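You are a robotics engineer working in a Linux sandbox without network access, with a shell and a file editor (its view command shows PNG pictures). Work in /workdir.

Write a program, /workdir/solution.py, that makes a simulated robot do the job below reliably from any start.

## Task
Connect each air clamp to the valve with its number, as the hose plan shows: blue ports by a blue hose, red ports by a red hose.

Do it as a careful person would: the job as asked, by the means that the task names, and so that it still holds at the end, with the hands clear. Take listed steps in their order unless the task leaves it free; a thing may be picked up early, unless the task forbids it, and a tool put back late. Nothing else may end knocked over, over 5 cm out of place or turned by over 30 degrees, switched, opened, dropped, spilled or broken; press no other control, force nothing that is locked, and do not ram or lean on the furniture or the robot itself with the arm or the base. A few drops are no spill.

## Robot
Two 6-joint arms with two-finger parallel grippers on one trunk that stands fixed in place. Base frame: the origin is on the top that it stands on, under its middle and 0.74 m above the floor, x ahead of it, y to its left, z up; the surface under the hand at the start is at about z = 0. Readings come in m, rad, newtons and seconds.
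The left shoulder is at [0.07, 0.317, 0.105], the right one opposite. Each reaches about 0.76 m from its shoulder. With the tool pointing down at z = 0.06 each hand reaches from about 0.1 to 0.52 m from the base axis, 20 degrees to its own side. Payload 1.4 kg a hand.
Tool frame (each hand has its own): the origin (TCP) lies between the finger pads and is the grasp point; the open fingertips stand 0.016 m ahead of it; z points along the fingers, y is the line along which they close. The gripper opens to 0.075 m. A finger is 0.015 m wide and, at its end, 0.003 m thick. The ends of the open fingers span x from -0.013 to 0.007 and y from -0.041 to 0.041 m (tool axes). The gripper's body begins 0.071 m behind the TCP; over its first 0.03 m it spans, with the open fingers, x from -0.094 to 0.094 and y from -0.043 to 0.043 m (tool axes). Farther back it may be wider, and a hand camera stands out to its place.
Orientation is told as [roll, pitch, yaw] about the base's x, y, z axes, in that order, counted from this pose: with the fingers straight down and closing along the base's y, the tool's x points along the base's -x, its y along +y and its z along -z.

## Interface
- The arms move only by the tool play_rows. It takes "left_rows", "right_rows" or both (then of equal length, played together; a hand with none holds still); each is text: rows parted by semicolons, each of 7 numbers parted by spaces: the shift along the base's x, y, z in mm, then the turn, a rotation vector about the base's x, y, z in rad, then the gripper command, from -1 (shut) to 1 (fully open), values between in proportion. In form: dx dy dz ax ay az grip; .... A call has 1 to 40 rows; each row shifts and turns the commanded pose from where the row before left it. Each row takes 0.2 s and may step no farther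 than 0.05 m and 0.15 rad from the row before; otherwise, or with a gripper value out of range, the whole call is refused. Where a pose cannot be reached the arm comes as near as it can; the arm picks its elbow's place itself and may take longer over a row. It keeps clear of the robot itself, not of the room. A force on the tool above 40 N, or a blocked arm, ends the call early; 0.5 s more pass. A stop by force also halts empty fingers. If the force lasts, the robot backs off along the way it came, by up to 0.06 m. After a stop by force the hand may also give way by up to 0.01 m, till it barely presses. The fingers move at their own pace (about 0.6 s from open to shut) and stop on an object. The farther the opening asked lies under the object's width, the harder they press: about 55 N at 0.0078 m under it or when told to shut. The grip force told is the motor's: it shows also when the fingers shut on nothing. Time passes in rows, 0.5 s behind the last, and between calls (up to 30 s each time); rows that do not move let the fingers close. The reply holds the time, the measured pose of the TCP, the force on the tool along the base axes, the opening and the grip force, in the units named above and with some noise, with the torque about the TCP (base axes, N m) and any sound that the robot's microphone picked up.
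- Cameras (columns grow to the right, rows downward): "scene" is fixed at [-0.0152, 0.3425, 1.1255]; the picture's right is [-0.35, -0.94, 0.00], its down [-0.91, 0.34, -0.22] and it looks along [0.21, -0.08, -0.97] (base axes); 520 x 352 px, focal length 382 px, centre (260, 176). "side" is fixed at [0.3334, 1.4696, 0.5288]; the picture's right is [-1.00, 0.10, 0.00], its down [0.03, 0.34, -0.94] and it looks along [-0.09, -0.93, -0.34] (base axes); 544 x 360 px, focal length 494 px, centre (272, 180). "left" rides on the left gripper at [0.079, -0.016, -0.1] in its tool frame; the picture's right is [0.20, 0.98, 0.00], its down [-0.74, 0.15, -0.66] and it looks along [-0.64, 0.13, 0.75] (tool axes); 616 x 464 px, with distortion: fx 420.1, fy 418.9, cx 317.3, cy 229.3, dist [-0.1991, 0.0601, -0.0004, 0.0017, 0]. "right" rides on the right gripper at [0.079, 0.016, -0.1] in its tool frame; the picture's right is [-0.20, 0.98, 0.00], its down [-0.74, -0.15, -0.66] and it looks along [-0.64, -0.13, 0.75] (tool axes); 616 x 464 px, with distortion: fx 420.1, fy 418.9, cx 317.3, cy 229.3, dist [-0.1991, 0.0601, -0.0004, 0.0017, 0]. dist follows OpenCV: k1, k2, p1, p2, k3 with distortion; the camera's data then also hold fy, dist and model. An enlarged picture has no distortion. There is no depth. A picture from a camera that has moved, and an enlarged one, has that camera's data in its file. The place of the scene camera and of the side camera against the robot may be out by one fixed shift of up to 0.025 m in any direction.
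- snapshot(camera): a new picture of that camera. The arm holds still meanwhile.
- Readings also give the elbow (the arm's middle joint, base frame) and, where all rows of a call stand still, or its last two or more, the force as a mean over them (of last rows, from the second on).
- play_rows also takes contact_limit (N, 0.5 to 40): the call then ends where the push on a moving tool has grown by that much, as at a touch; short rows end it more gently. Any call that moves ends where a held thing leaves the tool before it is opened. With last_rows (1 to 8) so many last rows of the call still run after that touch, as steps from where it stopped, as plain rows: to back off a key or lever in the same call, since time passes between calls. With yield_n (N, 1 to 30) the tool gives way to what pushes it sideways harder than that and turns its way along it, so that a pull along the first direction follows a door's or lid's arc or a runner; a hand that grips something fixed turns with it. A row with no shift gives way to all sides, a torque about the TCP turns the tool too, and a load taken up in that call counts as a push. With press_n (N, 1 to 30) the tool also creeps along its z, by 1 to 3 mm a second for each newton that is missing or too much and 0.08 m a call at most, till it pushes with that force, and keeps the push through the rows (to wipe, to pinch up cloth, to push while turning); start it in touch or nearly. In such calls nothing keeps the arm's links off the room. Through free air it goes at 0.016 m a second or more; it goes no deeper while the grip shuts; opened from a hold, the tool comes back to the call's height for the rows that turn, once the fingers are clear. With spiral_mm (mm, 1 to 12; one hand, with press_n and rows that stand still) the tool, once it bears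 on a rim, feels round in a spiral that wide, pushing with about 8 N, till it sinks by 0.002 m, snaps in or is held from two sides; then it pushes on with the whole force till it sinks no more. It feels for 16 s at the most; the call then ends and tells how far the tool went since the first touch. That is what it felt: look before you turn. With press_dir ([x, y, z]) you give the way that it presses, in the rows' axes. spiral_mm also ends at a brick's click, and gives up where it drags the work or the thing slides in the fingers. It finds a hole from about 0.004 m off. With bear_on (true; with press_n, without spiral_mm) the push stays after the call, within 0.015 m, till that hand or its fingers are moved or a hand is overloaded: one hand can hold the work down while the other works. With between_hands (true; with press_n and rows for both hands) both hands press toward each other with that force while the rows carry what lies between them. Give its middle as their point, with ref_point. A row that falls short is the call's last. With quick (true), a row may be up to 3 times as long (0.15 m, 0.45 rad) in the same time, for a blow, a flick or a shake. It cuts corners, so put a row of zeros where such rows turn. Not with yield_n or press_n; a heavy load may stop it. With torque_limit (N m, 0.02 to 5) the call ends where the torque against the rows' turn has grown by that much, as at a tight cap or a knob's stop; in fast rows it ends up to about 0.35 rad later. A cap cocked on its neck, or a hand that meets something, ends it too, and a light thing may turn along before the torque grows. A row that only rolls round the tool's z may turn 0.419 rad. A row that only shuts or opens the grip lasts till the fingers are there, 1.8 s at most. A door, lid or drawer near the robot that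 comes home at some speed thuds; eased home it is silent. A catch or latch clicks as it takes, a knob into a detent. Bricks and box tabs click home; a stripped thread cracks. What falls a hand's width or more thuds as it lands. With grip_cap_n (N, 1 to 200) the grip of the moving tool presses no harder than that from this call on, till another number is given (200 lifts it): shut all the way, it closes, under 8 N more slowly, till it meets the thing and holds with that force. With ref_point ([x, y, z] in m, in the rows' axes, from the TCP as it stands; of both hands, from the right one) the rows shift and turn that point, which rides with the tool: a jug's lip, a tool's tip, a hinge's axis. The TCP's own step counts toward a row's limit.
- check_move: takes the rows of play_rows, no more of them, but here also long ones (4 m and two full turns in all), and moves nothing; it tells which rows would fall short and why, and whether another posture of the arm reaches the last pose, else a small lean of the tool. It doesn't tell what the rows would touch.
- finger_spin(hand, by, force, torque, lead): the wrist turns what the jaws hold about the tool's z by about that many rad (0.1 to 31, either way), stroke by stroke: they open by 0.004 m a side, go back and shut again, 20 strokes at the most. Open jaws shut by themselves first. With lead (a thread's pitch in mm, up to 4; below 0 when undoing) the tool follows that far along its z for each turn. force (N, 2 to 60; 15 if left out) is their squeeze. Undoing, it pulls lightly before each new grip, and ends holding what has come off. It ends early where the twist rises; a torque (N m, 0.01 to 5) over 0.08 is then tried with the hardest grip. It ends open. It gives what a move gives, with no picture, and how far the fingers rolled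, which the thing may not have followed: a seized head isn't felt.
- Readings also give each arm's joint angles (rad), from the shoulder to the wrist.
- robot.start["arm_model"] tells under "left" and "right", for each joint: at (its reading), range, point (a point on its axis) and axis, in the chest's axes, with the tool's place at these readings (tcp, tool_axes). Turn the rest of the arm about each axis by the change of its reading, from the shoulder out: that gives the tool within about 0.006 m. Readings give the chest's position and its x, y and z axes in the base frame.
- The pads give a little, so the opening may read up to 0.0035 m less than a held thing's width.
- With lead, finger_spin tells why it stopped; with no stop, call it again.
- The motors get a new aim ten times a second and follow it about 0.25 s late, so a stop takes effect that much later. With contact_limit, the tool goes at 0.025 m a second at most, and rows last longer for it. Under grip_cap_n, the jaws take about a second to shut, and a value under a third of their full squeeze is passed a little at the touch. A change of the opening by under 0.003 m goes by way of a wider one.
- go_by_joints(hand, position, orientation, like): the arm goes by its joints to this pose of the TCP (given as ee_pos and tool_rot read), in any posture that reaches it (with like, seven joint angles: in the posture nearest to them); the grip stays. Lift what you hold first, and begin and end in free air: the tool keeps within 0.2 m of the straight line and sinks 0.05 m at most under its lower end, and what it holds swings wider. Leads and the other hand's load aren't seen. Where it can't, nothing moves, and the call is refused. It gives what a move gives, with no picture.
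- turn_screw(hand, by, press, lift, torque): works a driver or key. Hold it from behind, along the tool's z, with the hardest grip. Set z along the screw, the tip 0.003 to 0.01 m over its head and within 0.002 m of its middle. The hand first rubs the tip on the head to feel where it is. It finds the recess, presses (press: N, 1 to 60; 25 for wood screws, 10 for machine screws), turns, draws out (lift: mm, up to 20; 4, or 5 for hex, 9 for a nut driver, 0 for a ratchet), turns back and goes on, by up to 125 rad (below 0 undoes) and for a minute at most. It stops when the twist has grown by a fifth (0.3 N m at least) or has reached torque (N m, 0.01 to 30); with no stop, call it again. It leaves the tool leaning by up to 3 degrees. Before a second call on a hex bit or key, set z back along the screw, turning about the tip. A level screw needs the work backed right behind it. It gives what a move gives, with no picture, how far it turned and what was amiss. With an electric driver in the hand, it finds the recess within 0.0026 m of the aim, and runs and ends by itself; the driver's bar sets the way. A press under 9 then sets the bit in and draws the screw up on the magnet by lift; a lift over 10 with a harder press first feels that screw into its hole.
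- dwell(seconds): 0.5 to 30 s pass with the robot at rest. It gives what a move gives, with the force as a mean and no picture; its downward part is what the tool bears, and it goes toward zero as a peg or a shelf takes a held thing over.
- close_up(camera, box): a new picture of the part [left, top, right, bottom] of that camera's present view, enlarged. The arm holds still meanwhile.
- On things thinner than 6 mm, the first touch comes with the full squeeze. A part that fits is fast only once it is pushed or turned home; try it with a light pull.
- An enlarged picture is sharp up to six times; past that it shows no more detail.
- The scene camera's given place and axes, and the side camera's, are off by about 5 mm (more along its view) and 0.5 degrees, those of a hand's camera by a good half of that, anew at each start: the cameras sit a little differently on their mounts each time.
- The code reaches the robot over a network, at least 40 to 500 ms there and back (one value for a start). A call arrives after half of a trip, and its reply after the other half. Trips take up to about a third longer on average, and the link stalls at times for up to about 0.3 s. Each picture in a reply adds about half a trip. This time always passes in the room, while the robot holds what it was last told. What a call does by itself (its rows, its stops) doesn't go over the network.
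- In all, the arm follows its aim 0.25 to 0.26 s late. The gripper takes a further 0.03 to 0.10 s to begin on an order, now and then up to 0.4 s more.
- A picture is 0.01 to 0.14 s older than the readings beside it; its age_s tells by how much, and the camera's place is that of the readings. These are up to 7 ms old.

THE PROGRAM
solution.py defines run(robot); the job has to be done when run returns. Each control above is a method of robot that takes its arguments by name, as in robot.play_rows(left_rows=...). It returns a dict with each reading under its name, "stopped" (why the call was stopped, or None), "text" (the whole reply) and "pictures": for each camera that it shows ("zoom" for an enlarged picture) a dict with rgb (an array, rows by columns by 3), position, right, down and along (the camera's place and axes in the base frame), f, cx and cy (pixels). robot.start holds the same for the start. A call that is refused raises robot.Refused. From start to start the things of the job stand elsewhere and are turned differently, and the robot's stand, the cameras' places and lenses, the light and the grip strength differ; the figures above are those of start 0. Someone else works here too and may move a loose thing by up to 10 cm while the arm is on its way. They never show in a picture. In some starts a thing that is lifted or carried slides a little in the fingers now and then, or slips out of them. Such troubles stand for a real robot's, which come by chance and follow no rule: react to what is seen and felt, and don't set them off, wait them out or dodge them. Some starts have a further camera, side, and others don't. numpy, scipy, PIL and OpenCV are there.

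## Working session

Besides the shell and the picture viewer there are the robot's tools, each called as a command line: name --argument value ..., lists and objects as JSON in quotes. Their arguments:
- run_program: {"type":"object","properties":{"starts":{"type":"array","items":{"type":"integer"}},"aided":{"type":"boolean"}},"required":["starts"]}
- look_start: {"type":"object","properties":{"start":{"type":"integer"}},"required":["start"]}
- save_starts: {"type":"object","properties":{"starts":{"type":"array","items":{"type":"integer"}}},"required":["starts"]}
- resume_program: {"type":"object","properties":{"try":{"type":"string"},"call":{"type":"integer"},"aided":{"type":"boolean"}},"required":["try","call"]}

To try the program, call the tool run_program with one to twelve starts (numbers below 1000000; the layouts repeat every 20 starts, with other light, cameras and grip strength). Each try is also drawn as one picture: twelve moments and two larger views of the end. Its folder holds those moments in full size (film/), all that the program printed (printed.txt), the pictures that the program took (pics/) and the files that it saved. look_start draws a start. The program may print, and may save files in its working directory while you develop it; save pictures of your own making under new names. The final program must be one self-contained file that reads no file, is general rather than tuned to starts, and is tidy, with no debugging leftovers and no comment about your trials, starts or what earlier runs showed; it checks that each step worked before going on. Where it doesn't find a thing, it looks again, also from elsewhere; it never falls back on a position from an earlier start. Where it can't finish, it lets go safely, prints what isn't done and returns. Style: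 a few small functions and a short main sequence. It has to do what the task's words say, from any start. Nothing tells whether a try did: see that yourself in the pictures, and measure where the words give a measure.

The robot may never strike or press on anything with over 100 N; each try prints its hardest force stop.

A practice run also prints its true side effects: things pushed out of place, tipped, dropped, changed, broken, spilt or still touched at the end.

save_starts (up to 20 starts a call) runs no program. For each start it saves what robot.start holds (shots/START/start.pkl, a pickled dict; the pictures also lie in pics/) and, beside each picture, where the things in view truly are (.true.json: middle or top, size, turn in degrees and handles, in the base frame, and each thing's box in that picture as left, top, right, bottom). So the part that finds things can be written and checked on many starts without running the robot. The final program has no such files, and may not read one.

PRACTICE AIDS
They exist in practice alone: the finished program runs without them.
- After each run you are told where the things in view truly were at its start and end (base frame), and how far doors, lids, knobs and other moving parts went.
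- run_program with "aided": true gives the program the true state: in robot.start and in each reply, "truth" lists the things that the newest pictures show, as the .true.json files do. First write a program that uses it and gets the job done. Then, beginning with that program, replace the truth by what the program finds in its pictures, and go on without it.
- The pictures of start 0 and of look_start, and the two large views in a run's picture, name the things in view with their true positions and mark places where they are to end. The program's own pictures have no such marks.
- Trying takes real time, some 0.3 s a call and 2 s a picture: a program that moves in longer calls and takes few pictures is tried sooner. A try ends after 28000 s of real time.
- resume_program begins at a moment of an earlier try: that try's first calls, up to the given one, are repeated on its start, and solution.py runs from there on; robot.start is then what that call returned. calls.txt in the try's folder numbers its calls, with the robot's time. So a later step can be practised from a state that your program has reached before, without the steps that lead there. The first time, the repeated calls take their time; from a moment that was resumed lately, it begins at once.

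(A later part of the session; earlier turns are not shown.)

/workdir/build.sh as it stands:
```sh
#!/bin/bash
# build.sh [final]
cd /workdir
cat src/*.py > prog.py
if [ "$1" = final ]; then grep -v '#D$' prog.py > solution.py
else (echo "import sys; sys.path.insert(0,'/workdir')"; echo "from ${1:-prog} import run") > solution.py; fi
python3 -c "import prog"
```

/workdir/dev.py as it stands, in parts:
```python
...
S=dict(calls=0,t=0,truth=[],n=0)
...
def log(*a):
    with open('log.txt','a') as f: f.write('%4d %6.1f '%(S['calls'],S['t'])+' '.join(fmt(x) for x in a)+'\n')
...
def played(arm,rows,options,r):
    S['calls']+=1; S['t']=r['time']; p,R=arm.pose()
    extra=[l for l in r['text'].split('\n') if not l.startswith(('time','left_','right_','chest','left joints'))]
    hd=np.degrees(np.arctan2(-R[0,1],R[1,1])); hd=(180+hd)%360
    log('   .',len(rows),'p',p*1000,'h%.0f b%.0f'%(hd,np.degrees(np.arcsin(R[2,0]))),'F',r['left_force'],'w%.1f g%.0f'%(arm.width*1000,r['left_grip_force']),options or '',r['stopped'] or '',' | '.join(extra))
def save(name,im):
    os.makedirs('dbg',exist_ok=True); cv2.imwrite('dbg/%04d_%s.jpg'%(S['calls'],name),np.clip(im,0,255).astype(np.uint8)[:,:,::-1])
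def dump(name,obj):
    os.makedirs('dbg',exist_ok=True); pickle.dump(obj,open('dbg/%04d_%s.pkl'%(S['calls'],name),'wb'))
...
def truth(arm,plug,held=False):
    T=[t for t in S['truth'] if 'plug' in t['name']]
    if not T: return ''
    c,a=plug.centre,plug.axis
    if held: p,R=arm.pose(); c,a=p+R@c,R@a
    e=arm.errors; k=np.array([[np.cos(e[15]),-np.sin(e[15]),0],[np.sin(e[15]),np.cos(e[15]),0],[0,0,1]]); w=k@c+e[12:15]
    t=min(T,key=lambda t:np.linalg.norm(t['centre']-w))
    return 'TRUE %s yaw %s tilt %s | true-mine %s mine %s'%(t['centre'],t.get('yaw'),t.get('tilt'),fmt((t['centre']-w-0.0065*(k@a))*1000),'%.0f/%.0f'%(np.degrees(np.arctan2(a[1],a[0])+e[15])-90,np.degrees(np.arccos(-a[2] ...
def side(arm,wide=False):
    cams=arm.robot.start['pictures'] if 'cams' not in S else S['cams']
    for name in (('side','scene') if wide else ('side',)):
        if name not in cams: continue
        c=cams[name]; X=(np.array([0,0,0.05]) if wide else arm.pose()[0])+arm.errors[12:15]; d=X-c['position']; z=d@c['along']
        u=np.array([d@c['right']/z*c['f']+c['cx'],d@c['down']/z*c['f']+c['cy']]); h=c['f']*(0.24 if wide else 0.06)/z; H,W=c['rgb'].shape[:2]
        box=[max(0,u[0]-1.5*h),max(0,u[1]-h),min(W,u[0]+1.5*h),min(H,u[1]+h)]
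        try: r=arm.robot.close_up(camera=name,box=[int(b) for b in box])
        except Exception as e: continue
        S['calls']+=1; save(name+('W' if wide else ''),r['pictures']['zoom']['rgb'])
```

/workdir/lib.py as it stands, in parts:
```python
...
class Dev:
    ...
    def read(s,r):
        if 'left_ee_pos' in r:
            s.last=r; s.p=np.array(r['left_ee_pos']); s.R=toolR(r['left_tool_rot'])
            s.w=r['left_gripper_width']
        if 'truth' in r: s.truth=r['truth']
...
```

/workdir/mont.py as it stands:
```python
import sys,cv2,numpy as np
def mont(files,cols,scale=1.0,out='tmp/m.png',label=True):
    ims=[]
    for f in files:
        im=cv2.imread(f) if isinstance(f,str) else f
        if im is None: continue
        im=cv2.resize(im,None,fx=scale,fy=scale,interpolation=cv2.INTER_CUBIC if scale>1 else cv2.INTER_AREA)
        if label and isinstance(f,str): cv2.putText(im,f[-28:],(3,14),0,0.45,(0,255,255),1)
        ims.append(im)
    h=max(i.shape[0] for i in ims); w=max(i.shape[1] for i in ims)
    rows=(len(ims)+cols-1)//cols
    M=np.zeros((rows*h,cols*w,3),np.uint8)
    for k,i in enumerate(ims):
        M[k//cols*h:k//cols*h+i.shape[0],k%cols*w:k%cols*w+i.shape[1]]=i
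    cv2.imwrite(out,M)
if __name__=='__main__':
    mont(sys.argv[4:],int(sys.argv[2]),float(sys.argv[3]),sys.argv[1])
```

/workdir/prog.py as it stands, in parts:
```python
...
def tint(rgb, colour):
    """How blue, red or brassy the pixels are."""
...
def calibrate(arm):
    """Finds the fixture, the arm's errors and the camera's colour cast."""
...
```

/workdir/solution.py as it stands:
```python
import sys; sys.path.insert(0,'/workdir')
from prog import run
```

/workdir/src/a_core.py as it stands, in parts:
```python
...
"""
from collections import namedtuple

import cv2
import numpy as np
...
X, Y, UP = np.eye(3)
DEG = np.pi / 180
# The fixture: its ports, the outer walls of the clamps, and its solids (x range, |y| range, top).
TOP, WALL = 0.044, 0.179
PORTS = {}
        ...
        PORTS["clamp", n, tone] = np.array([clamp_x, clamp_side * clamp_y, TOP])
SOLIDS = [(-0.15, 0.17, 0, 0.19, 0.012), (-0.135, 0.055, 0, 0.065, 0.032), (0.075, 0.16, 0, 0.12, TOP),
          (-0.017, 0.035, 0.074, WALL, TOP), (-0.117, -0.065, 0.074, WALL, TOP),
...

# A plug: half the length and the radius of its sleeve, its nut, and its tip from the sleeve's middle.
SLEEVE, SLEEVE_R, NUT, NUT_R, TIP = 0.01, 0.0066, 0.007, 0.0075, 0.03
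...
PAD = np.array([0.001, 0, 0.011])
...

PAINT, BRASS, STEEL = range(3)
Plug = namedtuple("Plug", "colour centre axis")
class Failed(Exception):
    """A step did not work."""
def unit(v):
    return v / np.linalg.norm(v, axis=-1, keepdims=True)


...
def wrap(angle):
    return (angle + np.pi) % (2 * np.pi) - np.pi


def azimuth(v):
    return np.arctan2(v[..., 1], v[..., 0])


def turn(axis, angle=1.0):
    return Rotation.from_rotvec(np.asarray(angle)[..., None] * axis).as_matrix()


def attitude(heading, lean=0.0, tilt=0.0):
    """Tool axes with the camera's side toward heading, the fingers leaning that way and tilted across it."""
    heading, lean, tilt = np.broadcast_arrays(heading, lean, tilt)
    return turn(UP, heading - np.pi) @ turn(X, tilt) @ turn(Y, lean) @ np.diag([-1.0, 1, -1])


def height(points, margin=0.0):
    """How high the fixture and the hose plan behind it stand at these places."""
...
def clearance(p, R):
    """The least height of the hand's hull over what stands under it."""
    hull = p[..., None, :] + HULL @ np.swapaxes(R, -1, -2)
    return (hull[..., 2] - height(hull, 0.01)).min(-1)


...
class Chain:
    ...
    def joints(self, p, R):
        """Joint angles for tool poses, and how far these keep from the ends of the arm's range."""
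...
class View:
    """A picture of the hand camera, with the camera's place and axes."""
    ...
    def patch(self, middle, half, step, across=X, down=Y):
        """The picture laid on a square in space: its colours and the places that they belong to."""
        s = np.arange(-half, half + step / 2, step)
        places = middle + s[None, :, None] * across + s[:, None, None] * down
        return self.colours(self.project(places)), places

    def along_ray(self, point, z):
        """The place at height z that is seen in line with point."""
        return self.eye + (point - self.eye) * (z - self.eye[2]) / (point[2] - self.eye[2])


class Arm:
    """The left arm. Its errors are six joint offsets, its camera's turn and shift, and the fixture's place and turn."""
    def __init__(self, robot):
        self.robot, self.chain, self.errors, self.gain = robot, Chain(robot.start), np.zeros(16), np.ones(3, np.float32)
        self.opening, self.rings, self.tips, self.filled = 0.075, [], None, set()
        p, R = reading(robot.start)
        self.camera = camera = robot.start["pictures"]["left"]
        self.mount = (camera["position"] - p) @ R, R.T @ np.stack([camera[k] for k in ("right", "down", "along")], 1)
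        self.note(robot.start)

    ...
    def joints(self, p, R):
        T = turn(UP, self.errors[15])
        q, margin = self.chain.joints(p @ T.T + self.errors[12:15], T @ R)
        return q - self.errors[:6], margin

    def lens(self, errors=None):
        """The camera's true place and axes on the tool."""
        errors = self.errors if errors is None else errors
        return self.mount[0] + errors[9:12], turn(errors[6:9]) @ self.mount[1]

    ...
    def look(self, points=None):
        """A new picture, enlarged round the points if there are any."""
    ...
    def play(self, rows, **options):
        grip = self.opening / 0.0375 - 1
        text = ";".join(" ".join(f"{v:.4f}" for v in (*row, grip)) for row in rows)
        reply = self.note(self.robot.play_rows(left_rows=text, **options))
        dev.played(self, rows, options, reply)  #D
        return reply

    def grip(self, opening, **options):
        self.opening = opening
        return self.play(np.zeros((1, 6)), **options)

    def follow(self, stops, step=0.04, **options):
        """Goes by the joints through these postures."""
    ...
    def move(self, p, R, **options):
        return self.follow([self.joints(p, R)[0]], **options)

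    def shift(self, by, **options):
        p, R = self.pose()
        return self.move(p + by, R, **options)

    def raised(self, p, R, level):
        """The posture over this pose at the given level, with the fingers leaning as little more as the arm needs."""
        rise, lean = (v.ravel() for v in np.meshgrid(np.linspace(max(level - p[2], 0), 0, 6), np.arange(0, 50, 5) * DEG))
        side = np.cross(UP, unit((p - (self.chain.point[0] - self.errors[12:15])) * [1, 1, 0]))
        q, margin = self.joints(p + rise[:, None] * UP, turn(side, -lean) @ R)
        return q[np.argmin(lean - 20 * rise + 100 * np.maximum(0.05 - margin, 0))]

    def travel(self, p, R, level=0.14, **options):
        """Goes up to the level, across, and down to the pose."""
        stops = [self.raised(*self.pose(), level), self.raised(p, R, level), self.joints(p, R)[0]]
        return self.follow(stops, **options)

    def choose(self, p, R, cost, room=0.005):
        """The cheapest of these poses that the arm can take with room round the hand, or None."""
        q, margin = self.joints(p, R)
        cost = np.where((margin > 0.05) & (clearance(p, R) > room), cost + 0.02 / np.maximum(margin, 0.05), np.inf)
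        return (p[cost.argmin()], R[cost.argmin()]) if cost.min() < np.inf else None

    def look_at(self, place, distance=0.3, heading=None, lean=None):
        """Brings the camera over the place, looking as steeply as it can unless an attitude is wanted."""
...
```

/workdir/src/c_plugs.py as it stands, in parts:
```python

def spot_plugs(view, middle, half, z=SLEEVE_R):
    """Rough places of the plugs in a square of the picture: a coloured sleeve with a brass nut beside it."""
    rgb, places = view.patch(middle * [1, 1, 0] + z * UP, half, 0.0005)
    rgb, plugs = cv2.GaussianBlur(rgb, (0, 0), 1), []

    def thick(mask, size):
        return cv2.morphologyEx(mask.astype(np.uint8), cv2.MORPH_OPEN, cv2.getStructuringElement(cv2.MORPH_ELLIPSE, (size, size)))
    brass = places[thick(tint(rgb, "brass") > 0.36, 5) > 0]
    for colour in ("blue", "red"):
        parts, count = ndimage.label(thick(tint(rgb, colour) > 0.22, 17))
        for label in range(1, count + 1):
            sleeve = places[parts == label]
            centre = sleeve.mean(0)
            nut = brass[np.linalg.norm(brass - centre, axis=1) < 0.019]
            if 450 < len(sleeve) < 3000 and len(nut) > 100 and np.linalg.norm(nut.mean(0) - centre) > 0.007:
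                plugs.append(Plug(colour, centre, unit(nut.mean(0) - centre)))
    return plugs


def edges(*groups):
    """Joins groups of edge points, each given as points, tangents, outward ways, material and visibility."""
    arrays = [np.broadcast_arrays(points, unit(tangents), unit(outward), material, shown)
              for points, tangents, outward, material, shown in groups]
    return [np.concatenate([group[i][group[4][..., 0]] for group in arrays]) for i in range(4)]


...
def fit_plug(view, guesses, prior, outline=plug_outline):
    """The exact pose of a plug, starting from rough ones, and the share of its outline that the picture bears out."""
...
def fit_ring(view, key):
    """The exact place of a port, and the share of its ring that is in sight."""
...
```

View /workdir/tmp/a.png

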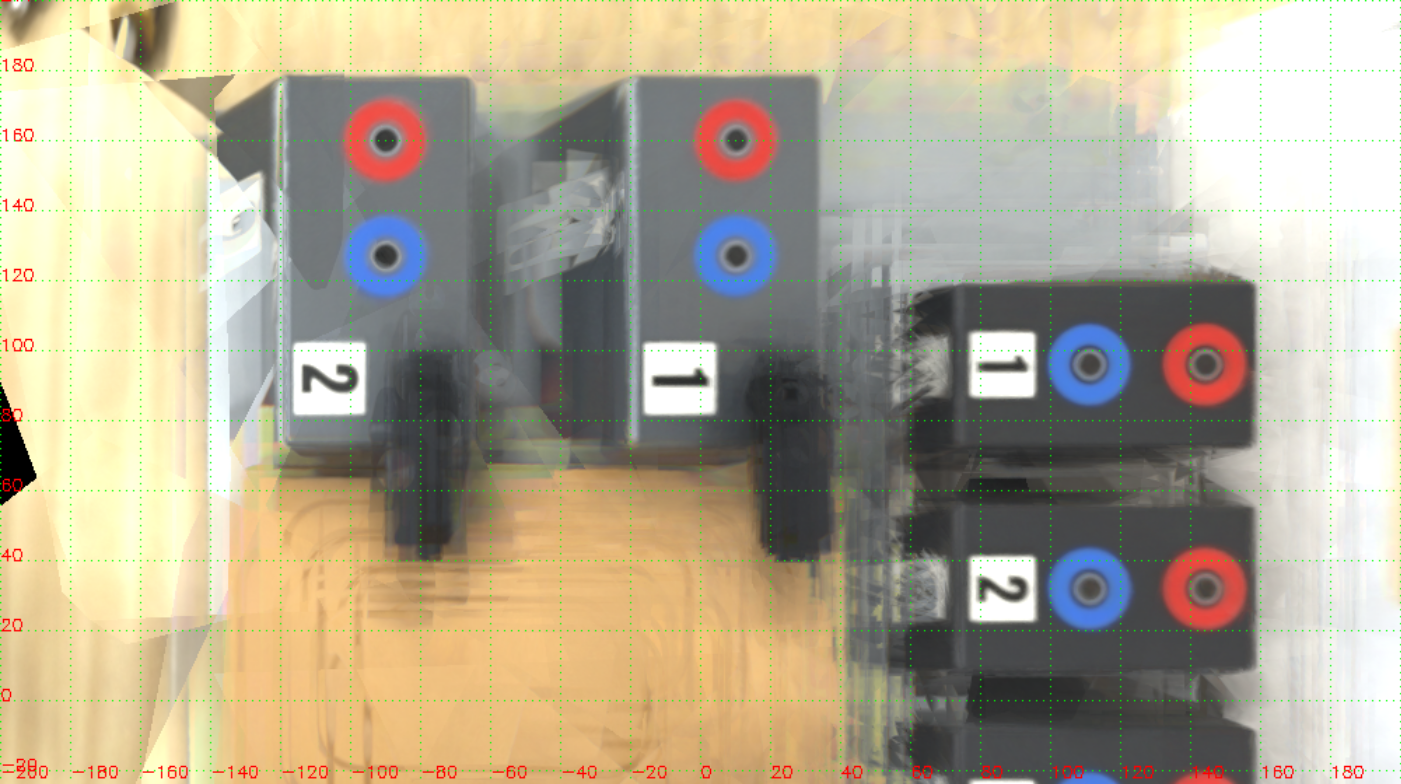

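```bash
cd /workdir && python3 - <<'EOF'
s=open('src/a_core.py').read()
a=s.index('SOLIDS = '); b=s.index('# A plug:')
s=s[:a]+'''SOLIDS = [(-0.15, 0.17, 0, 0.19, 0.012), (-0.135, 0.055, 0, 0.065, 0.032), (0.074, 0.158, 0, VALVE_WALL, TOP),
          (-0.019, 0.034, 0.073, CLAMP_WALL, TOP), (-0.119, -0.065, 0.073, CLAMP_WALL, TOP),
          (0.012, 0.028, 0.04, 0.097, 0.062), (-0.088, -0.072, 0.04, 0.097, 0.062)]

'''+s[b:]
s=s.replace('TOP, WALL = 0.044, 0.179','TOP, CLAMP_WALL, VALVE_WALL = 0.044, 0.179, 0.12')
s=s.replace('''        dev.played(self, rows, options, reply)  #D
        return reply
''','''        dev.played(self, rows, options, reply)  #D
        if self.width < self.holding / 2:
            self.holding = 0
            raise Failed("the plug slipped out of the fingers")
        return reply
''')
s=s.replace("self.opening, self.rings, self.tips, self.filled = 0.075, [], None, set()","self.opening, self.holding, self.rings, self.tips, self.filled = 0.075, 0, [], None, set()")
s=s.replace('''        self.opening = opening
        return self.play(np.zeros((1, 6)), **options)
''','''        self.opening, self.holding = opening, self.holding * (opening == 0)
        return self.play(np.zeros((1, 6)), **options)
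''')
s=s.replace('''        return self.follow(stops, **options)
''','''        if self.follow(stops, **options)["stopped"]:
            raise Failed("the arm was stopped on its way")
''')
s=s.replace('''        cost = np.where((margin > 0.05) & (clearance(p, R) > room), cost''','''        aloof = np.linalg.norm((p + R @ self.mount[0] - self.shoulder)[:, :2], axis=1) > 0.11
        cost = np.where((margin > 0.05) & aloof & (clearance(p, R) > room), cost''')
s=s.replace('''    def lens(self''','''    @property
    def shoulder(self):
        return (self.chain.point[0] - self.errors[12:15]) @ turn(UP, self.errors[15])

    def lens(self''')
s=s.replace("(p - (self.chain.point[0] - self.errors[12:15]))","(p - self.shoulder)")
open('src/a_core.py','w').write(s)
EOF
cat > src/d_steps.py <<'EOF'


def ball(centre, radius):
    return centre + radius * np.r_[np.eye(3), -np.eye(3)]


def swivel(held):
    """The angle of a held plug against the fingers: positive with its tip on the camera's side."""
    return np.arctan2(held.axis[0], held.axis[2])


def loose_plugs(arm, view, middle, half, colour):
    """The plugs of this colour in the picture that stand in no port."""
    plugs = []
    for plug in spot_plugs(view, middle, half, colour):
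        seated = [PORTS[key] + 0.016 * UP for key in arm.filled]
        if all(np.linalg.norm(view.along_ray(plug.centre, place[2]) - place) > 0.012 for place in seated):
            ray = np.array([view.along_ray(plug.centre, z) for z in np.arange(0.07, 0.006, -0.001)])
            plugs.append(plug._replace(centre=ray[np.argmax(ray[:, 2] < height(ray) + SLEEVE_R + 0.001)]))
    return plugs


def survey(arm, side, colour):
    """The loose plugs of this colour on one side of the fixture."""
    plugs, expected = [], 4 - sum(tone == colour and side * (2.5 - n) > 0 for _, n, tone in arm.filled)
    for x, y in LOOKOUTS:
        middle = np.array([x, side * y, 0])
        view = arm.look_at(middle, 0.33)
        found = loose_plugs(arm, view, middle, 0.2, colour)
        dev.save("survey", view.rgb)  #D
        plugs += [plug for plug in found if side * plug.centre[1] > -0.1
                  and all(np.linalg.norm(plug.centre - other.centre) > 0.02 for other in plugs)]
        if len(plugs) >= expected:
            break
    dev.log("survey", expected, [((p.centre * 1000).round().tolist(), round(np.degrees(azimuth(p.axis)))) for p in plugs])  #D
    return plugs


def grasp_pose(arm, plug, way=1):
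    """A pose that takes the plug by its sleeve, with its tip on the camera's side (way 1) or away from it (-1)."""
    angle, roll = DEG * np.mgrid[60:101:5, -40:41:5].reshape(2, -1, 1)
    under = turn(plug.axis, roll[:, 0]) @ unit(plug.axis * plug.axis[2] - UP)
    x, z = np.sin(angle) * way * plug.axis - np.cos(angle) * under, np.cos(angle) * way * plug.axis + np.sin(angle) * under
    R = np.stack([x, np.cross(z, x), z], -1)
    return arm.choose(plug.centre - R @ PAD, R, (np.abs(angle - 70 * DEG) + 2 * np.abs(roll))[:, 0])


def measure_lying(arm, plug):
    """Looks closely at a plug that lies in view."""
    view = arm.look(ball(plug.centre, 0.045))
    near = loose_plugs(arm, view, plug.centre, 0.04, plug.colour)
    if not near:
        raise Failed("the plug is not where it was")
    guess = min(near, key=lambda p: np.linalg.norm(p.centre - plug.centre))
    dev.dump("lying", (view.picture, view.eye, view.axes, guess, dev.S["truth"], arm.errors))  #D
    plug, support = fit_plug(view, [guess], lambda c, a: np.c_[(c - guess.centre) / [0.01, 0.01, 0.003], a[:, 2] / 0.05])
    dev.log("lying", plug.centre * 1000, plug.axis, support, dev.truth(arm, plug))  #D
    return plug


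def measure_held(arm, held, turns, points=np.zeros((0, 3))):
    """The pose of the plug between the fingers, in tool axes, and a picture that also shows the points."""
    p, R = arm.pose()
    view = arm.look(np.r_[ball(p + R @ (held.centre + 0.008 * held.axis), 0.028), points])
    dev.dump("held", (view.picture, *arm.lens(), held, dev.S["truth"], arm.errors, arm.pose()))  #D
    guesses = [held._replace(axis=axis) for axis in turn(Y, np.array(turns) * DEG) @ held.axis]
    held, support = fit_plug(View(view.picture, *arm.lens()), guesses, outline=held_outline,
                             prior=lambda c, a: np.c_[(c - held.centre * [1, 0, 1]) / [0.005, 0.001, 0.005], a[:, 1] / 0.02])
    dev.log("held", held.centre * 1000, "phi", np.degrees(swivel(held)), "out", np.degrees(held.axis[1]), "support", support, dev.truth(arm, held, True))  #D
    return held, view


def pick(arm, plug, way):
    """Takes a lying plug by its sleeve and lifts it. Gives its pose in the fingers."""
    p, R = grasp_pose(arm, plug, way)
    arm.opening = 0.04
    arm.travel(p + 0.04 * UP, R)
    plug = measure_lying(arm, plug)
    pose = grasp_pose(arm, plug, way)
    if pose is None:
        raise Failed("the plug is out of reach")
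    p, R = pose
    arm.opening = 0.026
    arm.move(p + 0.015 * UP, R, step=0.015)
    arm.move(p - 0.008 * UP, R, contact_limit=6)
    dev.log("touch", (arm.pose()[0] - p) * 1000, arm.pose()[0][2] * 1000)  #D
    arm.grip(0, grip_cap_n=25)
    if not 0.011 < arm.width < 0.0165:
        raise Failed("the fingers did not close on the plug")
    arm.holding = arm.width
    arm.shift(0.04 * UP, step=0.02)
    return measure_held(arm, Plug(plug.colour, PAD, plug.axis @ R), [0])[0]


def turn_upright(arm, held, key):
    """Sets the plug's tip against a wall of the fixture and swivels it between the loosened fingers."""
    kind, n, _ = key
    out = np.sign(2.5 - n) * Y
    wall = 0.105 * X + VALVE_WALL * out if kind == "valve" and n in (1, 4) else PORTS["clamp", n, "red"] * X + CLAMP_WALL * out
    pivot = held.centre - 0.002 * held.axis
    angles, R = np.linspace(swivel(held), UPRIGHT, 6), attitude(azimuth(-out), np.linspace(-28, -6, 6) * DEG)
    p = wall + 0.003 * out + (TOP - 0.008) * UP - (R @ (pivot + (TIP - 0.001) * turn(Y, angles) @ UP)[..., None])[..., 0]
    arm.travel(p[0] + 0.01 * out, R[0], level=0.11)
    arm.move(p[0] + 0.002 * out, R[0], step=0.01)
    arm.grip(0, grip_cap_n=4)
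    arm.follow(arm.joints(p - 0.003 * out, R)[0], step=0.004)
    dev.log("pivot", (arm.pose()[0] - p[-1]) * 1000)  #D
    dev.side(arm)  #D
    arm.grip(0, grip_cap_n=200)
    arm.move(p[-1] + 0.04 * out + 0.03 * UP, R[-1], step=0.02)
    axis = turn(Y, UPRIGHT) @ UP
    return measure_held(arm, Plug(held.colour, pivot + 0.002 * axis, axis), [-8, 4, 16])[0]


def port_pose(arm, held, key, tried):
    """The pose that stands the plug on its port, turned so that the camera has a free view of it."""
    port, headings = PORTS[key], np.arange(0, 360, 5) * DEG
    R, toward = attitude(headings, -swivel(held)), turn(UP, headings) @ X
    cost = np.abs(wrap(headings - np.pi)) + sum(2 * np.exp(-(wrap(headings - heading) / 0.4) ** 2) for heading in tried)
    for other in arm.filled:
        ahead, aside = toward @ (PORTS[other] - port), np.abs(np.cross(UP, toward) @ (PORTS[other] - port))
        cost += 3 * ((ahead > 0) & (ahead < 0.08) & (aside < 0.02)) + 3 * ((abs(ahead) < 0.016) & (aside < 0.04))
    return arm.choose(port - R @ (held.centre + TIP * held.axis), R, cost)


def insert(arm, held, key):
    """Pushes the held plug into its port till it clicks, and lets go."""
    p, R = port_pose(arm, held, key, [])
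    arm.travel(p + 0.014 * UP, R, level=0.16)
    held, view = measure_held(arm, held, [0], ball(PORTS[key], 0.02))
    dev.dump("port", (view.picture, view.eye, view.axes, held, dev.S["truth"], arm.errors, arm.pose(), key))  #D
    port, sight = fit_ring(view, key)
    dev.log("ring", key, (port - PORTS[key]) * 1000, sight)  #D
    R = attitude(azimuth(R[:, 0]), -swivel(held))
    p = port - R @ (held.centre + TIP * held.axis)
    arm.move(p + 0.005 * UP, R)
    arm.move(p + 0.003 * UP, R)
    dev.log("above", (arm.pose()[0] - p) * 1000)  #D
    reply = arm.play(np.zeros((2, 6)), press_n=25, spiral_mm=5, press_dir=[0, 0, -1])
    dev.log("pressed", (arm.pose()[0] + arm.pose()[1] @ (held.centre + TIP * held.axis) - port) * 1000, "snap" in reply["text"])  #D
    for _ in range(4):
        if "snap" in reply["text"] or reply["left_force"][2] > 32:
            break
        reply = arm.shift(-0.003 * UP)
    if "snap" not in reply["text"]:
        arm.shift(0.03 * UP, step=0.01)
        raise Failed("the plug did not click in")
    arm.filled.add(key)
    arm.shift(0.003 * UP)
    arm.grip(0.024)
    if dev.S.get("aided"): arm.look(ball(port + 0.02 * UP, 0.03)); dev.log("in", key, dev.truth(arm, held, True))  #D
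    arm.shift(0.04 * UP, step=0.02)


def lay_down(arm, held, side):
    """Lays the held plug on the table, pointing a way from which it can be picked up well."""
    way = np.sign(swivel(held))
    headings, leans = DEG * np.mgrid[0:360:10, -30:31:5].reshape(2, -1)
    R = attitude(headings, leans)
    place = np.array([np.clip(arm.pose()[0][0], -0.1, 0.1), side * 0.25, SLEEVE_R])
    outward = np.abs(np.cos(headings - azimuth(place - arm.shoulder)))
    p, R = arm.choose(place - R @ held.centre, R, np.abs((R @ held.axis)[:, 2]) + outward + 0.3 * way * side * np.sin(headings))
    arm.travel(p + 0.035 * UP, R)
    arm.move(p - 0.005 * UP, R, contact_limit=5)
    arm.grip(0.03)
    arm.shift(0.04 * UP)
EOF
cat > src/z_main.py <<'EOF'


def spare_pair(plugs, spare):
    """The two plugs that lie side by side most like those of the spare hose."""
    def mismatch(pair):
        a, b = pair
        gap = np.linalg.norm(a.centre - b.centre) - np.linalg.norm(spare[0] - spare[1])
        return abs(gap) + 0.03 * np.linalg.norm(a.axis - b.axis) + 0.1 * np.linalg.norm(a.centre + b.centre - sum(spare))
    return min(combinations(plugs, 2), key=mismatch)


def connect(arm, key, spares):
    kind, n, colour = key
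    side, held = np.sign(2.5 - n), None
    try:
        plugs = survey(arm, side, colour)
        if n in (1, 4):
            if len(plugs) < 3:
                raise Failed("not all plugs were found")
            pair = spare_pair(plugs, spares.get((side, colour), [np.array([x, side * 0.25, 0]) for x in (-0.3, -0.26)]))
            spares[side, colour] = [plug.centre for plug in pair]
            plugs = [plug for plug in plugs if all(plug is not other for other in pair)]
        if not plugs:
            raise Failed("no loose plug was found")
        plug = max(plugs, key=lambda plug: plug.centre[0])
        way = 1 if grasp_pose(arm, plug) else -1
        if not grasp_pose(arm, plug, way):
            raise Failed("the plug is out of reach")
        held = pick(arm, plug, way)
        if way < 0:
            raise Failed("the plug points away from the arm")
        held = turn_upright(arm, held, key)
        if swivel(held) > 40 * DEG:
            raise Failed("the plug did not turn upright")
        insert(arm, held, key)
    except Failed as reason:
        dev.log("FAILED", key, reason)  #D
        dev.side(arm, True)  #D
        if arm.holding:
            lay_down(arm, held, side)


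def run(robot):
    arm, spares = dev.resume(robot, Arm, calibrate)
    for n, colour, kinds in ORDER:
        for kind in kinds:
            for _ in range(3):
                if (kind, n, colour) not in arm.filled:
                    dev.checkpoint(arm, spares, (kind, n, colour))  #D
                    connect(arm, (kind, n, colour), spares)
            if (kind, n, colour) not in arm.filled or len(arm.filled) >= dev.LIMIT:
                print("stopped at", kind, n, colour, len(arm.filled))
                dev.side(arm, True)  #D
                return
EOF
python3 - <<'EOF'
s=open('/workdir/src/a_core.py').read()
s=s.replace('from collections import namedtuple\n','from collections import namedtuple\nfrom itertools import combinations\n')
s=s.replace('PAINT, BRASS','''UPRIGHT = 16 * DEG
LOOKOUTS = [(0.11, 0.27), (-0.12, 0.24), (-0.22, 0.15), (0, 0.3), (0.1, 0.1), (-0.06, 0.1), (0.22, 0.34), (0.05, 0.42), (-0.15, 0.38)]
ORDER = [(n, colour, kinds) for far, near in ((1, 2), (4, 3)) for n, colour, kinds in (
    (far, "red", ("valve", "clamp")), (far, "blue", ("valve", "clamp")), (near, "blue", ("clamp", "valve")), (near, "red", ("clamp", "valve")))]

PAINT, BRASS''')
open('/workdir/src/a_core.py','w').write(s)
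s=open('/workdir/src/c_plugs.py').read()
a=s.index('def spot_plugs'); b=s.index('def edges')
s=s[:a]+'''def spot_plugs(view, middle, half, colour):
    """Rough places of the plugs in a square of the picture: a coloured sleeve with a brass nut beside it."""
    rgb, places = view.patch(middle, half, 0.0005)
    rgb, plugs = cv2.GaussianBlur(rgb, (0, 0), 1), []

    def thick(mask, size):
        return cv2.morphologyEx(mask.astype(np.uint8), cv2.MORPH_OPEN, cv2.getStructuringElement(cv2.MORPH_ELLIPSE, (size, size)))
    brass = places[thick(tint(rgb, "brass") > 0.36, 5) > 0]
    parts, count = ndimage.label(thick(tint(rgb, colour) > 0.22, 17))
    for label in range(1, count + 1):
        sleeve = places[parts == label]
        centre = sleeve.mean(0)
        nut = brass[np.linalg.norm(brass - centre, axis=1) < 0.019]
        if 450 < len(sleeve) < 3000 and len(nut) > 100 and np.linalg.norm(nut.mean(0) - centre) > 0.007:
            plugs.append(Plug(colour, centre, unit(nut.mean(0) - centre)))
    return plugs


'''+s[b:]
open('/workdir/src/c_plugs.py','w').write(s)
EOF
cat >> dev.py <<'EOF'
LIMIT=int(open('/workdir/limit.txt').read())
def checkpoint(arm,spares,key):
    log('=====',key); os.makedirs('ck',exist_ok=True)
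    pickle.dump(({k:v for k,v in arm.__dict__.items() if k!='robot'},spares,{k:S[k] for k in('calls','t','cams')}),open('ck/%04d.pkl'%S['calls'],'wb'))
def resume(robot,Arm,calibrate):
    S['aided']='truth' in robot.start
    if robot.start['time']>1:
        d,spares,s=pickle.load(open('/workdir/'+open('/workdir/resume.txt').read().strip(),'rb')); arm=Arm.__new__(Arm); arm.__dict__.update(d); arm.robot=robot; S.update(s)
        return arm,spares
    S['cams']=robot.start['pictures']; arm=Arm(robot); calibrate(arm)
    return arm,{}
EOF
sed -i "s/cams=arm.robot.start\['pictures'\] if 'cams' not in S else S\['cams'\]/cams=S['cams']/" dev.py
echo 4 > limit.txt; ./build.sh
cat > lg.sh <<'EOF'
#!/bin/bash
# lg.sh run : non-move log lines
grep -v '^ *[0-9]* *[0-9.]*    \. ' /workdir/runs/$1/log.txt | grep -v ' errors ' | cut -c1-${2:-200}
EOF
chmod +x lg.sh
```

```text
(no output)
```

run_program --starts '[0,8]' --aided true

```text
start 0: the program ran to its end; ended at 157 s after 92 calls; force stops 0; side effects: none; picture: runs/017_start0/film.png
truly, at the start (base frame, m): blue clamp hose middle [0.164, 0.512, 0.003]; blue hose plug middle [0.128, 0.403, 0.007], turned 172.0 degrees; blue hose plug middle [0.168, 0.398, 0.007], turned 172.0 degrees; red clamp hose middle [0.336, 0.607, 0.003]; red hose plug middle [0.293, 0.501, 0.007], turned 165.0 degrees; red hose plug middle [0.333, 0.493, 0.007], turned 169.0 degrees; blue clamp hose middle [0.402, 0.596, 0.003]; blue hose plug middle [0.386, 0.484, 0.007], turned 178.0 degrees; blue hose plug middle [0.424, 0.482, 0.007], turned -177.0 degrees; red clamp hose middle [0.52, 0.646, 0.003]; red hose plug middle [0.472, 0.542, 0.007], turned 165.0 degrees; red hose plug middle [0.511, 0.532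, 0.007], turned 165.0 degrees; blue clamp hose middle [0.209, -0.124, 0.003]; blue hose plug middle [0.162, -0.021, 0.007], turned 16.0 degrees; blue hose plug middle [0.2, -0.008, 0.007], turned 15.0 degrees; red clamp hose middle [0.294, -0.137, 0.003]
truly, at the end (base frame, m): blue clamp hose middle [0.164, 0.512, 0.003]; blue hose plug middle [0.128, 0.403, 0.007], turned 172.0 degrees; blue hose plug middle [0.168, 0.398, 0.007], turned 172.0 degrees; red clamp hose middle [0.336, 0.607, 0.003]; red hose plug middle [0.293, 0.501, 0.007], turned 165.0 degrees; red hose plug middle [0.333, 0.493, 0.007], turned 169.0 degrees; blue clamp hose middle [0.401, 0.595, 0.003]; blue hose plug middle [0.386, 0.484, 0.007], turned 178.0 degrees; blue hose plug middle [0.42, 0.481, 0.007], turned -177.0 degrees; red clamp hose middle [0.517, 0.596, 0.011]; red hose plug middle [0.439, 0.517, 0.007], turned -39.0 degrees; red hose plug middle [0.462, 0.496, 0.008], turned -22.0 degrees; blue clamp hose middle [0.209, -0.124, 0.003]; blue hose plug middle [0.162, -0.021, 0.007], turned 16.0 degrees; blue hose plug middle [0.2, -0.008, 0.007], turned 15.0 degrees; red clamp hose middle [0.294, -0.137, 0.003]
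stopped at valve 1 red 0

start 8: the program ran to its end; ended at 124 s after 75 calls; force stops 0; side effects: air plug redb is still touched; picture: runs/017_start8/film.png
truly, at the start (base frame, m): blue clamp hose middle [0.273, 0.594, 0.003]; blue hose plug middle [0.195, 0.509, 0.007], turned 149.0 degrees; blue hose plug middle [0.229, 0.488, 0.007], turned 147.0 degrees; red clamp hose middle [0.304, 0.635, 0.005]; red hose plug middle [0.3, 0.516, 0.007], turned -174.0 degrees; red hose plug middle [0.352, 0.534, 0.007], turned -170.0 degrees; blue clamp hose middle [0.418, 0.603, 0.003]; blue hose plug middle [0.398, 0.49, 0.007], turned 180.0 degrees; blue hose plug middle [0.438, 0.49, 0.007], turned 180.0 degrees; red clamp hose middle [0.566, 0.632, 0.003]; red hose plug middle [0.533, 0.522, 0.007], turned 174.0 degrees; red hose plug middle [0.573, 0.517, 0.007], turned 174.0 degrees; blue clamp hose middle [0.202, -0.119, 0.003]; blue hose plug middle [0.177, -0.007, 0.007], turned 3.0 degrees; blue hose plug middle [0.217, -0.006, 0.007], turned 3.0 degrees; red clamp hose middle [0.32, -0.1, 0.003]
truly, at the end (base frame, m): blue clamp hose middle [0.273, 0.594, 0.003]; blue hose plug middle [0.195, 0.509, 0.007], turned 149.0 degrees; blue hose plug middle [0.229, 0.488, 0.007], turned 147.0 degrees; red clamp hose middle [0.304, 0.635, 0.005]; red hose plug middle [0.3, 0.516, 0.007], turned -174.0 degrees; red hose plug middle [0.352, 0.534, 0.007], turned -170.0 degrees; blue clamp hose middle [0.417, 0.602, 0.003]; blue hose plug middle [0.398, 0.49, 0.007], turned 180.0 degrees; blue hose plug middle [0.431, 0.488, 0.007], turned 177.0 degrees; red clamp hose middle [0.519, 0.504, 0.004]; red hose plug middle [0.414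, 0.45, 0.009], turned 118.0 degrees; red hose plug middle [0.444, 0.477, 0.009], turned 172.0 degrees; blue clamp hose middle [0.202, -0.119, 0.003]; blue hose plug middle [0.177, -0.007, 0.007], turned 3.0 degrees; blue hose plug middle [0.217, -0.006, 0.007], turned 3.0 degrees; red clamp hose middle [0.32, -0.1, 0.003]
stopped at valve 1 red 0
```

```bash
cd /workdir && sed -n 14,75p runs/017_start0/log.txt | cut -c1-200; ./lg.sh 017_start8; python3 mont.py tmp/m.png 4 0.62 $(ls runs/017_start0/dbg/*.jpg | grep -v survey | head -12)
```

```text
  12   24.2 ===== ('valve', 1, 'red')
  13   29.7    . 13 p [ 95.2 212.7 193.9] h90 b40 F [-2.5, 0.2, -1.1] w74.9 g0   
  14   29.7 survey 4 [([-26.0, 253.0, 7.0], -101), ([-66.0, 262.0, 7.0], -104), ([155.0, 295.0, 7.0], -86), ([116.0, 305.0, 7.0], -103)]
  15   37.2    . 29 p [154.3 294.8  61.5] h273 b-5 F [1.0, 0.3, 0.1] w40.2 g0   
  16   37.2 lying [155.7 293.5   3.1] [-0.25 -0.97 -0.04] 0.54 TRUE [0.511, 0.532, 0.007] yaw 165.0 tilt 90 | true-mine [-4.82 -7.53  3.79] mine -195/88
  17   39.0    . 3 p [154.2 290.7  25.9] h256 b-12 F [3.6, 2.3, 0.7] w26.1 g0   
  18   40.4    . 1 p [154.  291.7  21.1] h256 b-12 F [-2.3, -2.0, -1.3] w26.1 g0 {'contact_limit': 6} stopped in row 1 (left hand): the force on the tool changed by as much as was asked; the commanded
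  18   40.4 touch [-0.44 -0.76  7.09] 21.08
  19   42.1    . 1 p [154.  292.   21.1] h255 b-13 F [-4.3, -2.0, 0.2] w14.0 g22 {'grip_cap_n': 25}  
  20   43.4    . 3 p [153.3 291.5  60.1] h255 b-12 F [2.4, 1.2, -0.3] w14.0 g22   
  21   43.4 held [ 0.4  0.3 17.2] phi 103.76 out 1.36 support 0.47 TRUE [0.509, 0.531, 0.044] yaw 166.0 tilt 90 | true-mine [-6.19 -9.49  0.16] mine -196/91
  22   46.4    . 9 p [104.8 150.9  58.1] h270 b-27 F [1.3, -0.5, 0.4] w14.0 g21   
  23   47.2    . 1 p [104.9 147.5  57.7] h270 b-29 F [-2.2, 1.8, -1.1] w14.0 g21   
  24   48.6    . 1 p [105.9 147.4  58.8] h270 b-29 F [-1.7, 1.4, -0.6] w14.4 g7 {'grip_cap_n': 4}  
  25   51.0    . 13 p [104.7 133.9  71. ] h270 b-19 F [2.6, 0.2, 0.7] w0.0 g36  stopped in row 9 (left hand): the held thing left the tool; the commanded pose is now the measured one stopped in row 9 
  25   51.0 FAILED ('valve', 1, 'red') the plug slipped out of the fingers
  27   51.0 ===== ('valve', 1, 'red')
  28   54.4    . 11 p [ 66.5 260.  194.8] h315 b28 F [0.5, 0.1, -0.3] w0.0 g42   
  30   57.4    . 9 p [-143.6  257.   203.2] h360 b30 F [0.4, 1.9, 0.1] w0.0 g42   
  33   60.6    . 7 p [-40.7 278.9 197.7] h330 b29 F [-0.5, -0.3, -1.1] w0.0 g42   
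  35   63.5    . 8 p [ 57.4 101.8 197.7] h300 b30 F [1.8, 1.0, 0.9] w0.0 g42   
  36   63.5 survey 4 [([-21.0, 253.0, 7.0], -99), ([-61.0, 261.0, 7.0], -104), ([94.0, 275.0, 7.0], -153), ([112.0, 171.0, 19.0], -142)]
  37   67.8    . 14 p [112.5 172.8  71.8] h219 b-0 F [1.8, 0.3, 1.3] w40.0 g0   
  38   67.8 lying [105.5 165.4  23.9] [-0.78 -0.63  0.06] 0.47 TRUE [0.459, 0.412, 0.019] yaw 128.0 tilt 90 | true-mine [-2.65 -1.85 -5.7 ] mine -231/93
  39   69.6    . 2 p [106.7 166.6  48.8] h218 b3 F [-4.7, -1.5, -0.6] w27.2 g0   
  40   71.5    . 1 p [106.6 167.3  29.1] h219 b3 F [-2.7, -0.8, -0.2] w27.2 g0 {'contact_limit': 6} stopped in row 1 (left hand): the force on the tool changed by as much as was asked; the commanded p
  40   71.5 touch [-0.22  0.88 -5.69] 29.14
  41   73.2    . 1 p [107.  167.2  29.3] h219 b3 F [-1.9, -0.5, 0.1] w14.7 g21 {'grip_cap_n': 25}  
  42   74.5    . 3 p [107.4 166.4  59.3] h219 b3 F [3.1, 1.7, 1.1] w14.7 g21   left hand out of reach, approached as far as the arm can: row 3 (row 3: joint 4 at its end (1 is at the shoulder); short 
  43   74.5 held [ 1.48 -0.44  9.77] phi 89.51 out 0.97 support 0.39 TRUE [0.46, 0.411, 0.048] yaw 129.0 tilt 90 | true-mine [-2.21 -2.36 -2.26] mine -233/93
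  44   78.0    . 12 p [103.5 151.5  61.3] h270 b-27 F [1.5, -0.5, 0.5] w14.7 g21   
  45   78.9    . 1 p [104.2 144.6  57. ] h270 b-28 F [-0.4, -0.5, 1.8] w14.7 g21   
  46   80.2    . 1 p [104.7 144.5  57.1] h270 b-28 F [-1.6, -0.3, -0.7] w14.9 g9 {'grip_cap_n': 4}  
  47   83.3    . 12 p [105.4 125.7  74.9] h271 b-7 F [0.6, -0.9, 0.3] w14.9 g8   
  47   83.3 pivot [ 0.85 -0.8   0.67]
  49   85.1    . 1 p [105.2 125.7  74.4] h271 b-7 F [0.6, 0.4, 0.0] w13.9 g55 {'grip_cap_n': 200}  
  50   86.5    . 3 p [104.5 166.5 104.4] h270 b-6 F [-2.9, -1.0, -0.9] w13.9 g55   
  51   86.5 held [3.24 0.76 6.75] phi 39.15 out 1.12 support 0.29 TRUE [0.462, 0.409, 0.094] yaw 165.0 tilt 81 | true-mine [-2.78 -3.98  1.71] mine -182/33
  52   91.3    . 16 p [140.2  94.4  96. ] h180 b-39 F [0.7, 0.2, 1.0] w13.9 g54   
  53   91.3 held [ 9.26 -0.28  1.66] phi 29.10 out 0.96 support 0.23 TRUE [0.497, 0.343, 0.083] yaw 43.0 tilt 48 | true-mine [ 1.01 -3.81  0.09] mine -81/10
  53   91.3 ring ('valve', 1, 'red') [-1.2   1.33  0.37] 0.88
  54   92.8    . 2 p [151.2  96.6  84.8] h180 b-30 F [-2.7, -0.6, -0.1] w13.9 g54   
  55   93.7    . 1 p [151.1  96.8  83.5] h180 b-29 F [-1.6, 0.3, -1.0] w13.9 g54   
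  55   93.7 above [ 0.98 -0.31  3.14]
  56  111.5    . 2 p [146.  101.4  68.8] h180 b-33 F [1.3, -1.6, 10.9] w13.9 g55 {'press_n': 25, 'spiral_mm': 5, 'press_dir': [0, 0, -1]}  the left tool went since the first touch: [-0.0022, 0.0011, 0
  56  111.5 pressed [ -1.5   2.9 -11.9] False
  57  112.4    . 1 p [146.7 101.8  67. ] h180 b-34 F [0.1, -2.4, 13.0] w13.9 g55   
  58  113.3    . 1 p [147.9 101.7  65.5] h180 b-34 F [0.9, -2.3, 12.4] w13.9 g55   
  59  114.2    . 1 p [148.5 102.5  63.9] h180 b-34 F [0.2, -2.6, 13.0] w13.9 g55   
  60  115.0    . 1 p [149.6 102.5  61.2] h180 b-34 F [0.2, -2.5, 12.3] w13.9 g55   
  61  116.5    . 4 p [129.4 107.3  72.4] h181 b-29 F [-0.7, -0.3, -1.3] w13.9 g54   
  61  116.5 FAILED ('valve', 1, 'red') the plug did not click in
  64  121.8    . 21 p [ 96.9 253.9  51.3] h299 b15 F [-0.1, 0.1, -0.3] w13.9 g55   
  65  123.9    . 2 p [ 98.8 251.9  32.2] h299 b16 F [-0.7, -1.0, 2.4] w13.9 g55 {'contact_limit': 5} stopped in row 2 (left hand): the force on the tool changed by as much as was asked; the commanded 
  66  125.0    . 1 p [ 97.9 253.1  31.2] h300 b15 F [0.6, 0.8, 0.7] w29.9 g0   
  67  126.0    . 2 p [ 99.3 253.6  68.8] h300 b15 F [-1.2, 0.7, -0.9] w29.9 g0   
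  67  126.0 ===== ('valve', 1, 'red')
  68  127.9    . 6 p [ 66.3 263.9 196.2] h315 b28 F [0.6, 1.7, 0.9] w29.9 g0   
  69  127.9 survey 4 [([-21.0, 252.0, 7.0], -100), ([108.0, 256.0, 7.0], -120), ([-62.0, 256.0, 7.0], -108), ([92.0, 275.0, 7.0], -136)]
  70  132.1    . 14 p [109.7 254.7  63.7] h240 b-5 F [1.0, 1.1, 0.7] w40.1 g0   
  71  132.1 lying [105.1 252.5   7.5] [-0.53 -0.85  0.02] 0.57 TRUE [0.459, 0.495, 0.007] yaw -32.0 tilt 90 | true-mine [-4.27 -4.56 -0.97] mine -212/91
  72  134.0    . 3 p [104.6 252.5  31.2] h238 b-4 F [-3.4, -2.4, -0.1] w26.0 g0   
  12   23.8 gain [0.93 1.   1.03] [33.7 29.7 26.4]
  12   23.8 ===== ('valve', 1, 'red')
  14   29.0 survey 4 [([-60.0, 278.0, 7.0], -81), ([217.0, 280.0, 7.0], -96), ([177.0, 285.0, 7.0], -91), ([-8.0, 297.0, 7.0], -80)]
  16   36.0 lying [217.3 275.9   7.4] [-0.1 -1.  -0. ] 0.52 TRUE [0.573, 0.517, 0.007] yaw 174.0 tilt 90 | true-mine [ 2.34 -7.3  -3.43] mine -185/90
  18   38.8 touch [ 0.23 -0.79  4.62] 22.32
  21   41.4 held [ 3.5 -0.6 13.5] phi 107.05 out -2.20 support 0.39 TRUE [0.576, 0.517, 0.045] yaw 176.0 tilt 90 | true-mine [ 3.2  -5.24 -7.34] mine -185/97
  25   49.0 pivot [ 2.06 -1.33  1.41]
  29   51.2 held [-0.  -0.3 19.3] phi 8.67 out 2.85 support 0.26 TRUE [0.461, 0.411, 0.095] yaw -177.0 tilt 94 | true-mine [  2.5 -13.5   8.4] mine -228/4
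  31   55.7 held [-2.6 -0.1 22.4] phi 6.22 out 0.27 support 0.20 TRUE [0.492, 0.342, 0.093] yaw 91.0 tilt 91 | true-mine [-10.5  -6.6  11.1] mine -75/2
  31   55.7 ring ('valve', 1, 'red') [-1.91  1.99 -1.28] 0.64
  33   57.7 above [-0.85  0.46  2.5 ]
  34   76.7 pressed [ -1.9  -1.7 -29.7] False
  39   81.3 FAILED ('valve', 1, 'red') the plug did not click in
  45   91.0 ===== ('valve', 1, 'red')
  52   98.5 survey 4 [([68.0, 212.0, 7.0], -151), ([93.0, 247.0, 7.0], -80), ([-61.0, 277.0, 7.0], -80), ([-7.0, 297.0, 7.0], -79)]
  54  102.0 lying [ 92.7 240.9   3.1] [ 0.08 -1.   -0.02] 0.41 TRUE [0.451, 0.482, 0.012] yaw -153.0 tilt 109 | true-mine [ 3.59 -6.4   5.96] mine -175/89
  56  104.9 touch [-0.5 -0.5 16.2] 29.72
  57  106.7 FAILED ('valve', 1, 'red') the fingers did not close on the plug
  59  106.7 ===== ('valve', 1, 'red')
  66  115.3 survey 4 [([68.0, 209.0, 7.0], -158), ([90.0, 241.0, 7.0], -108), ([-59.0, 278.0, 7.0], -79), ([-7.0, 297.0, 7.0], -80)]
  68  119.4 lying [ 87.7 235.6   7.5] [-0.32 -0.94  0.04] 0.30 TRUE [0.445, 0.478, 0.01] yaw 177.0 tilt 98 | true-mine [ 5.15 -5.39 -0.83] mine -199/92
  70  122.0 touch [-1.2  0.4 11.7] 29.93
  71  123.8 FAILED ('valve', 1, 'red') the fingers did not close on the plug
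```

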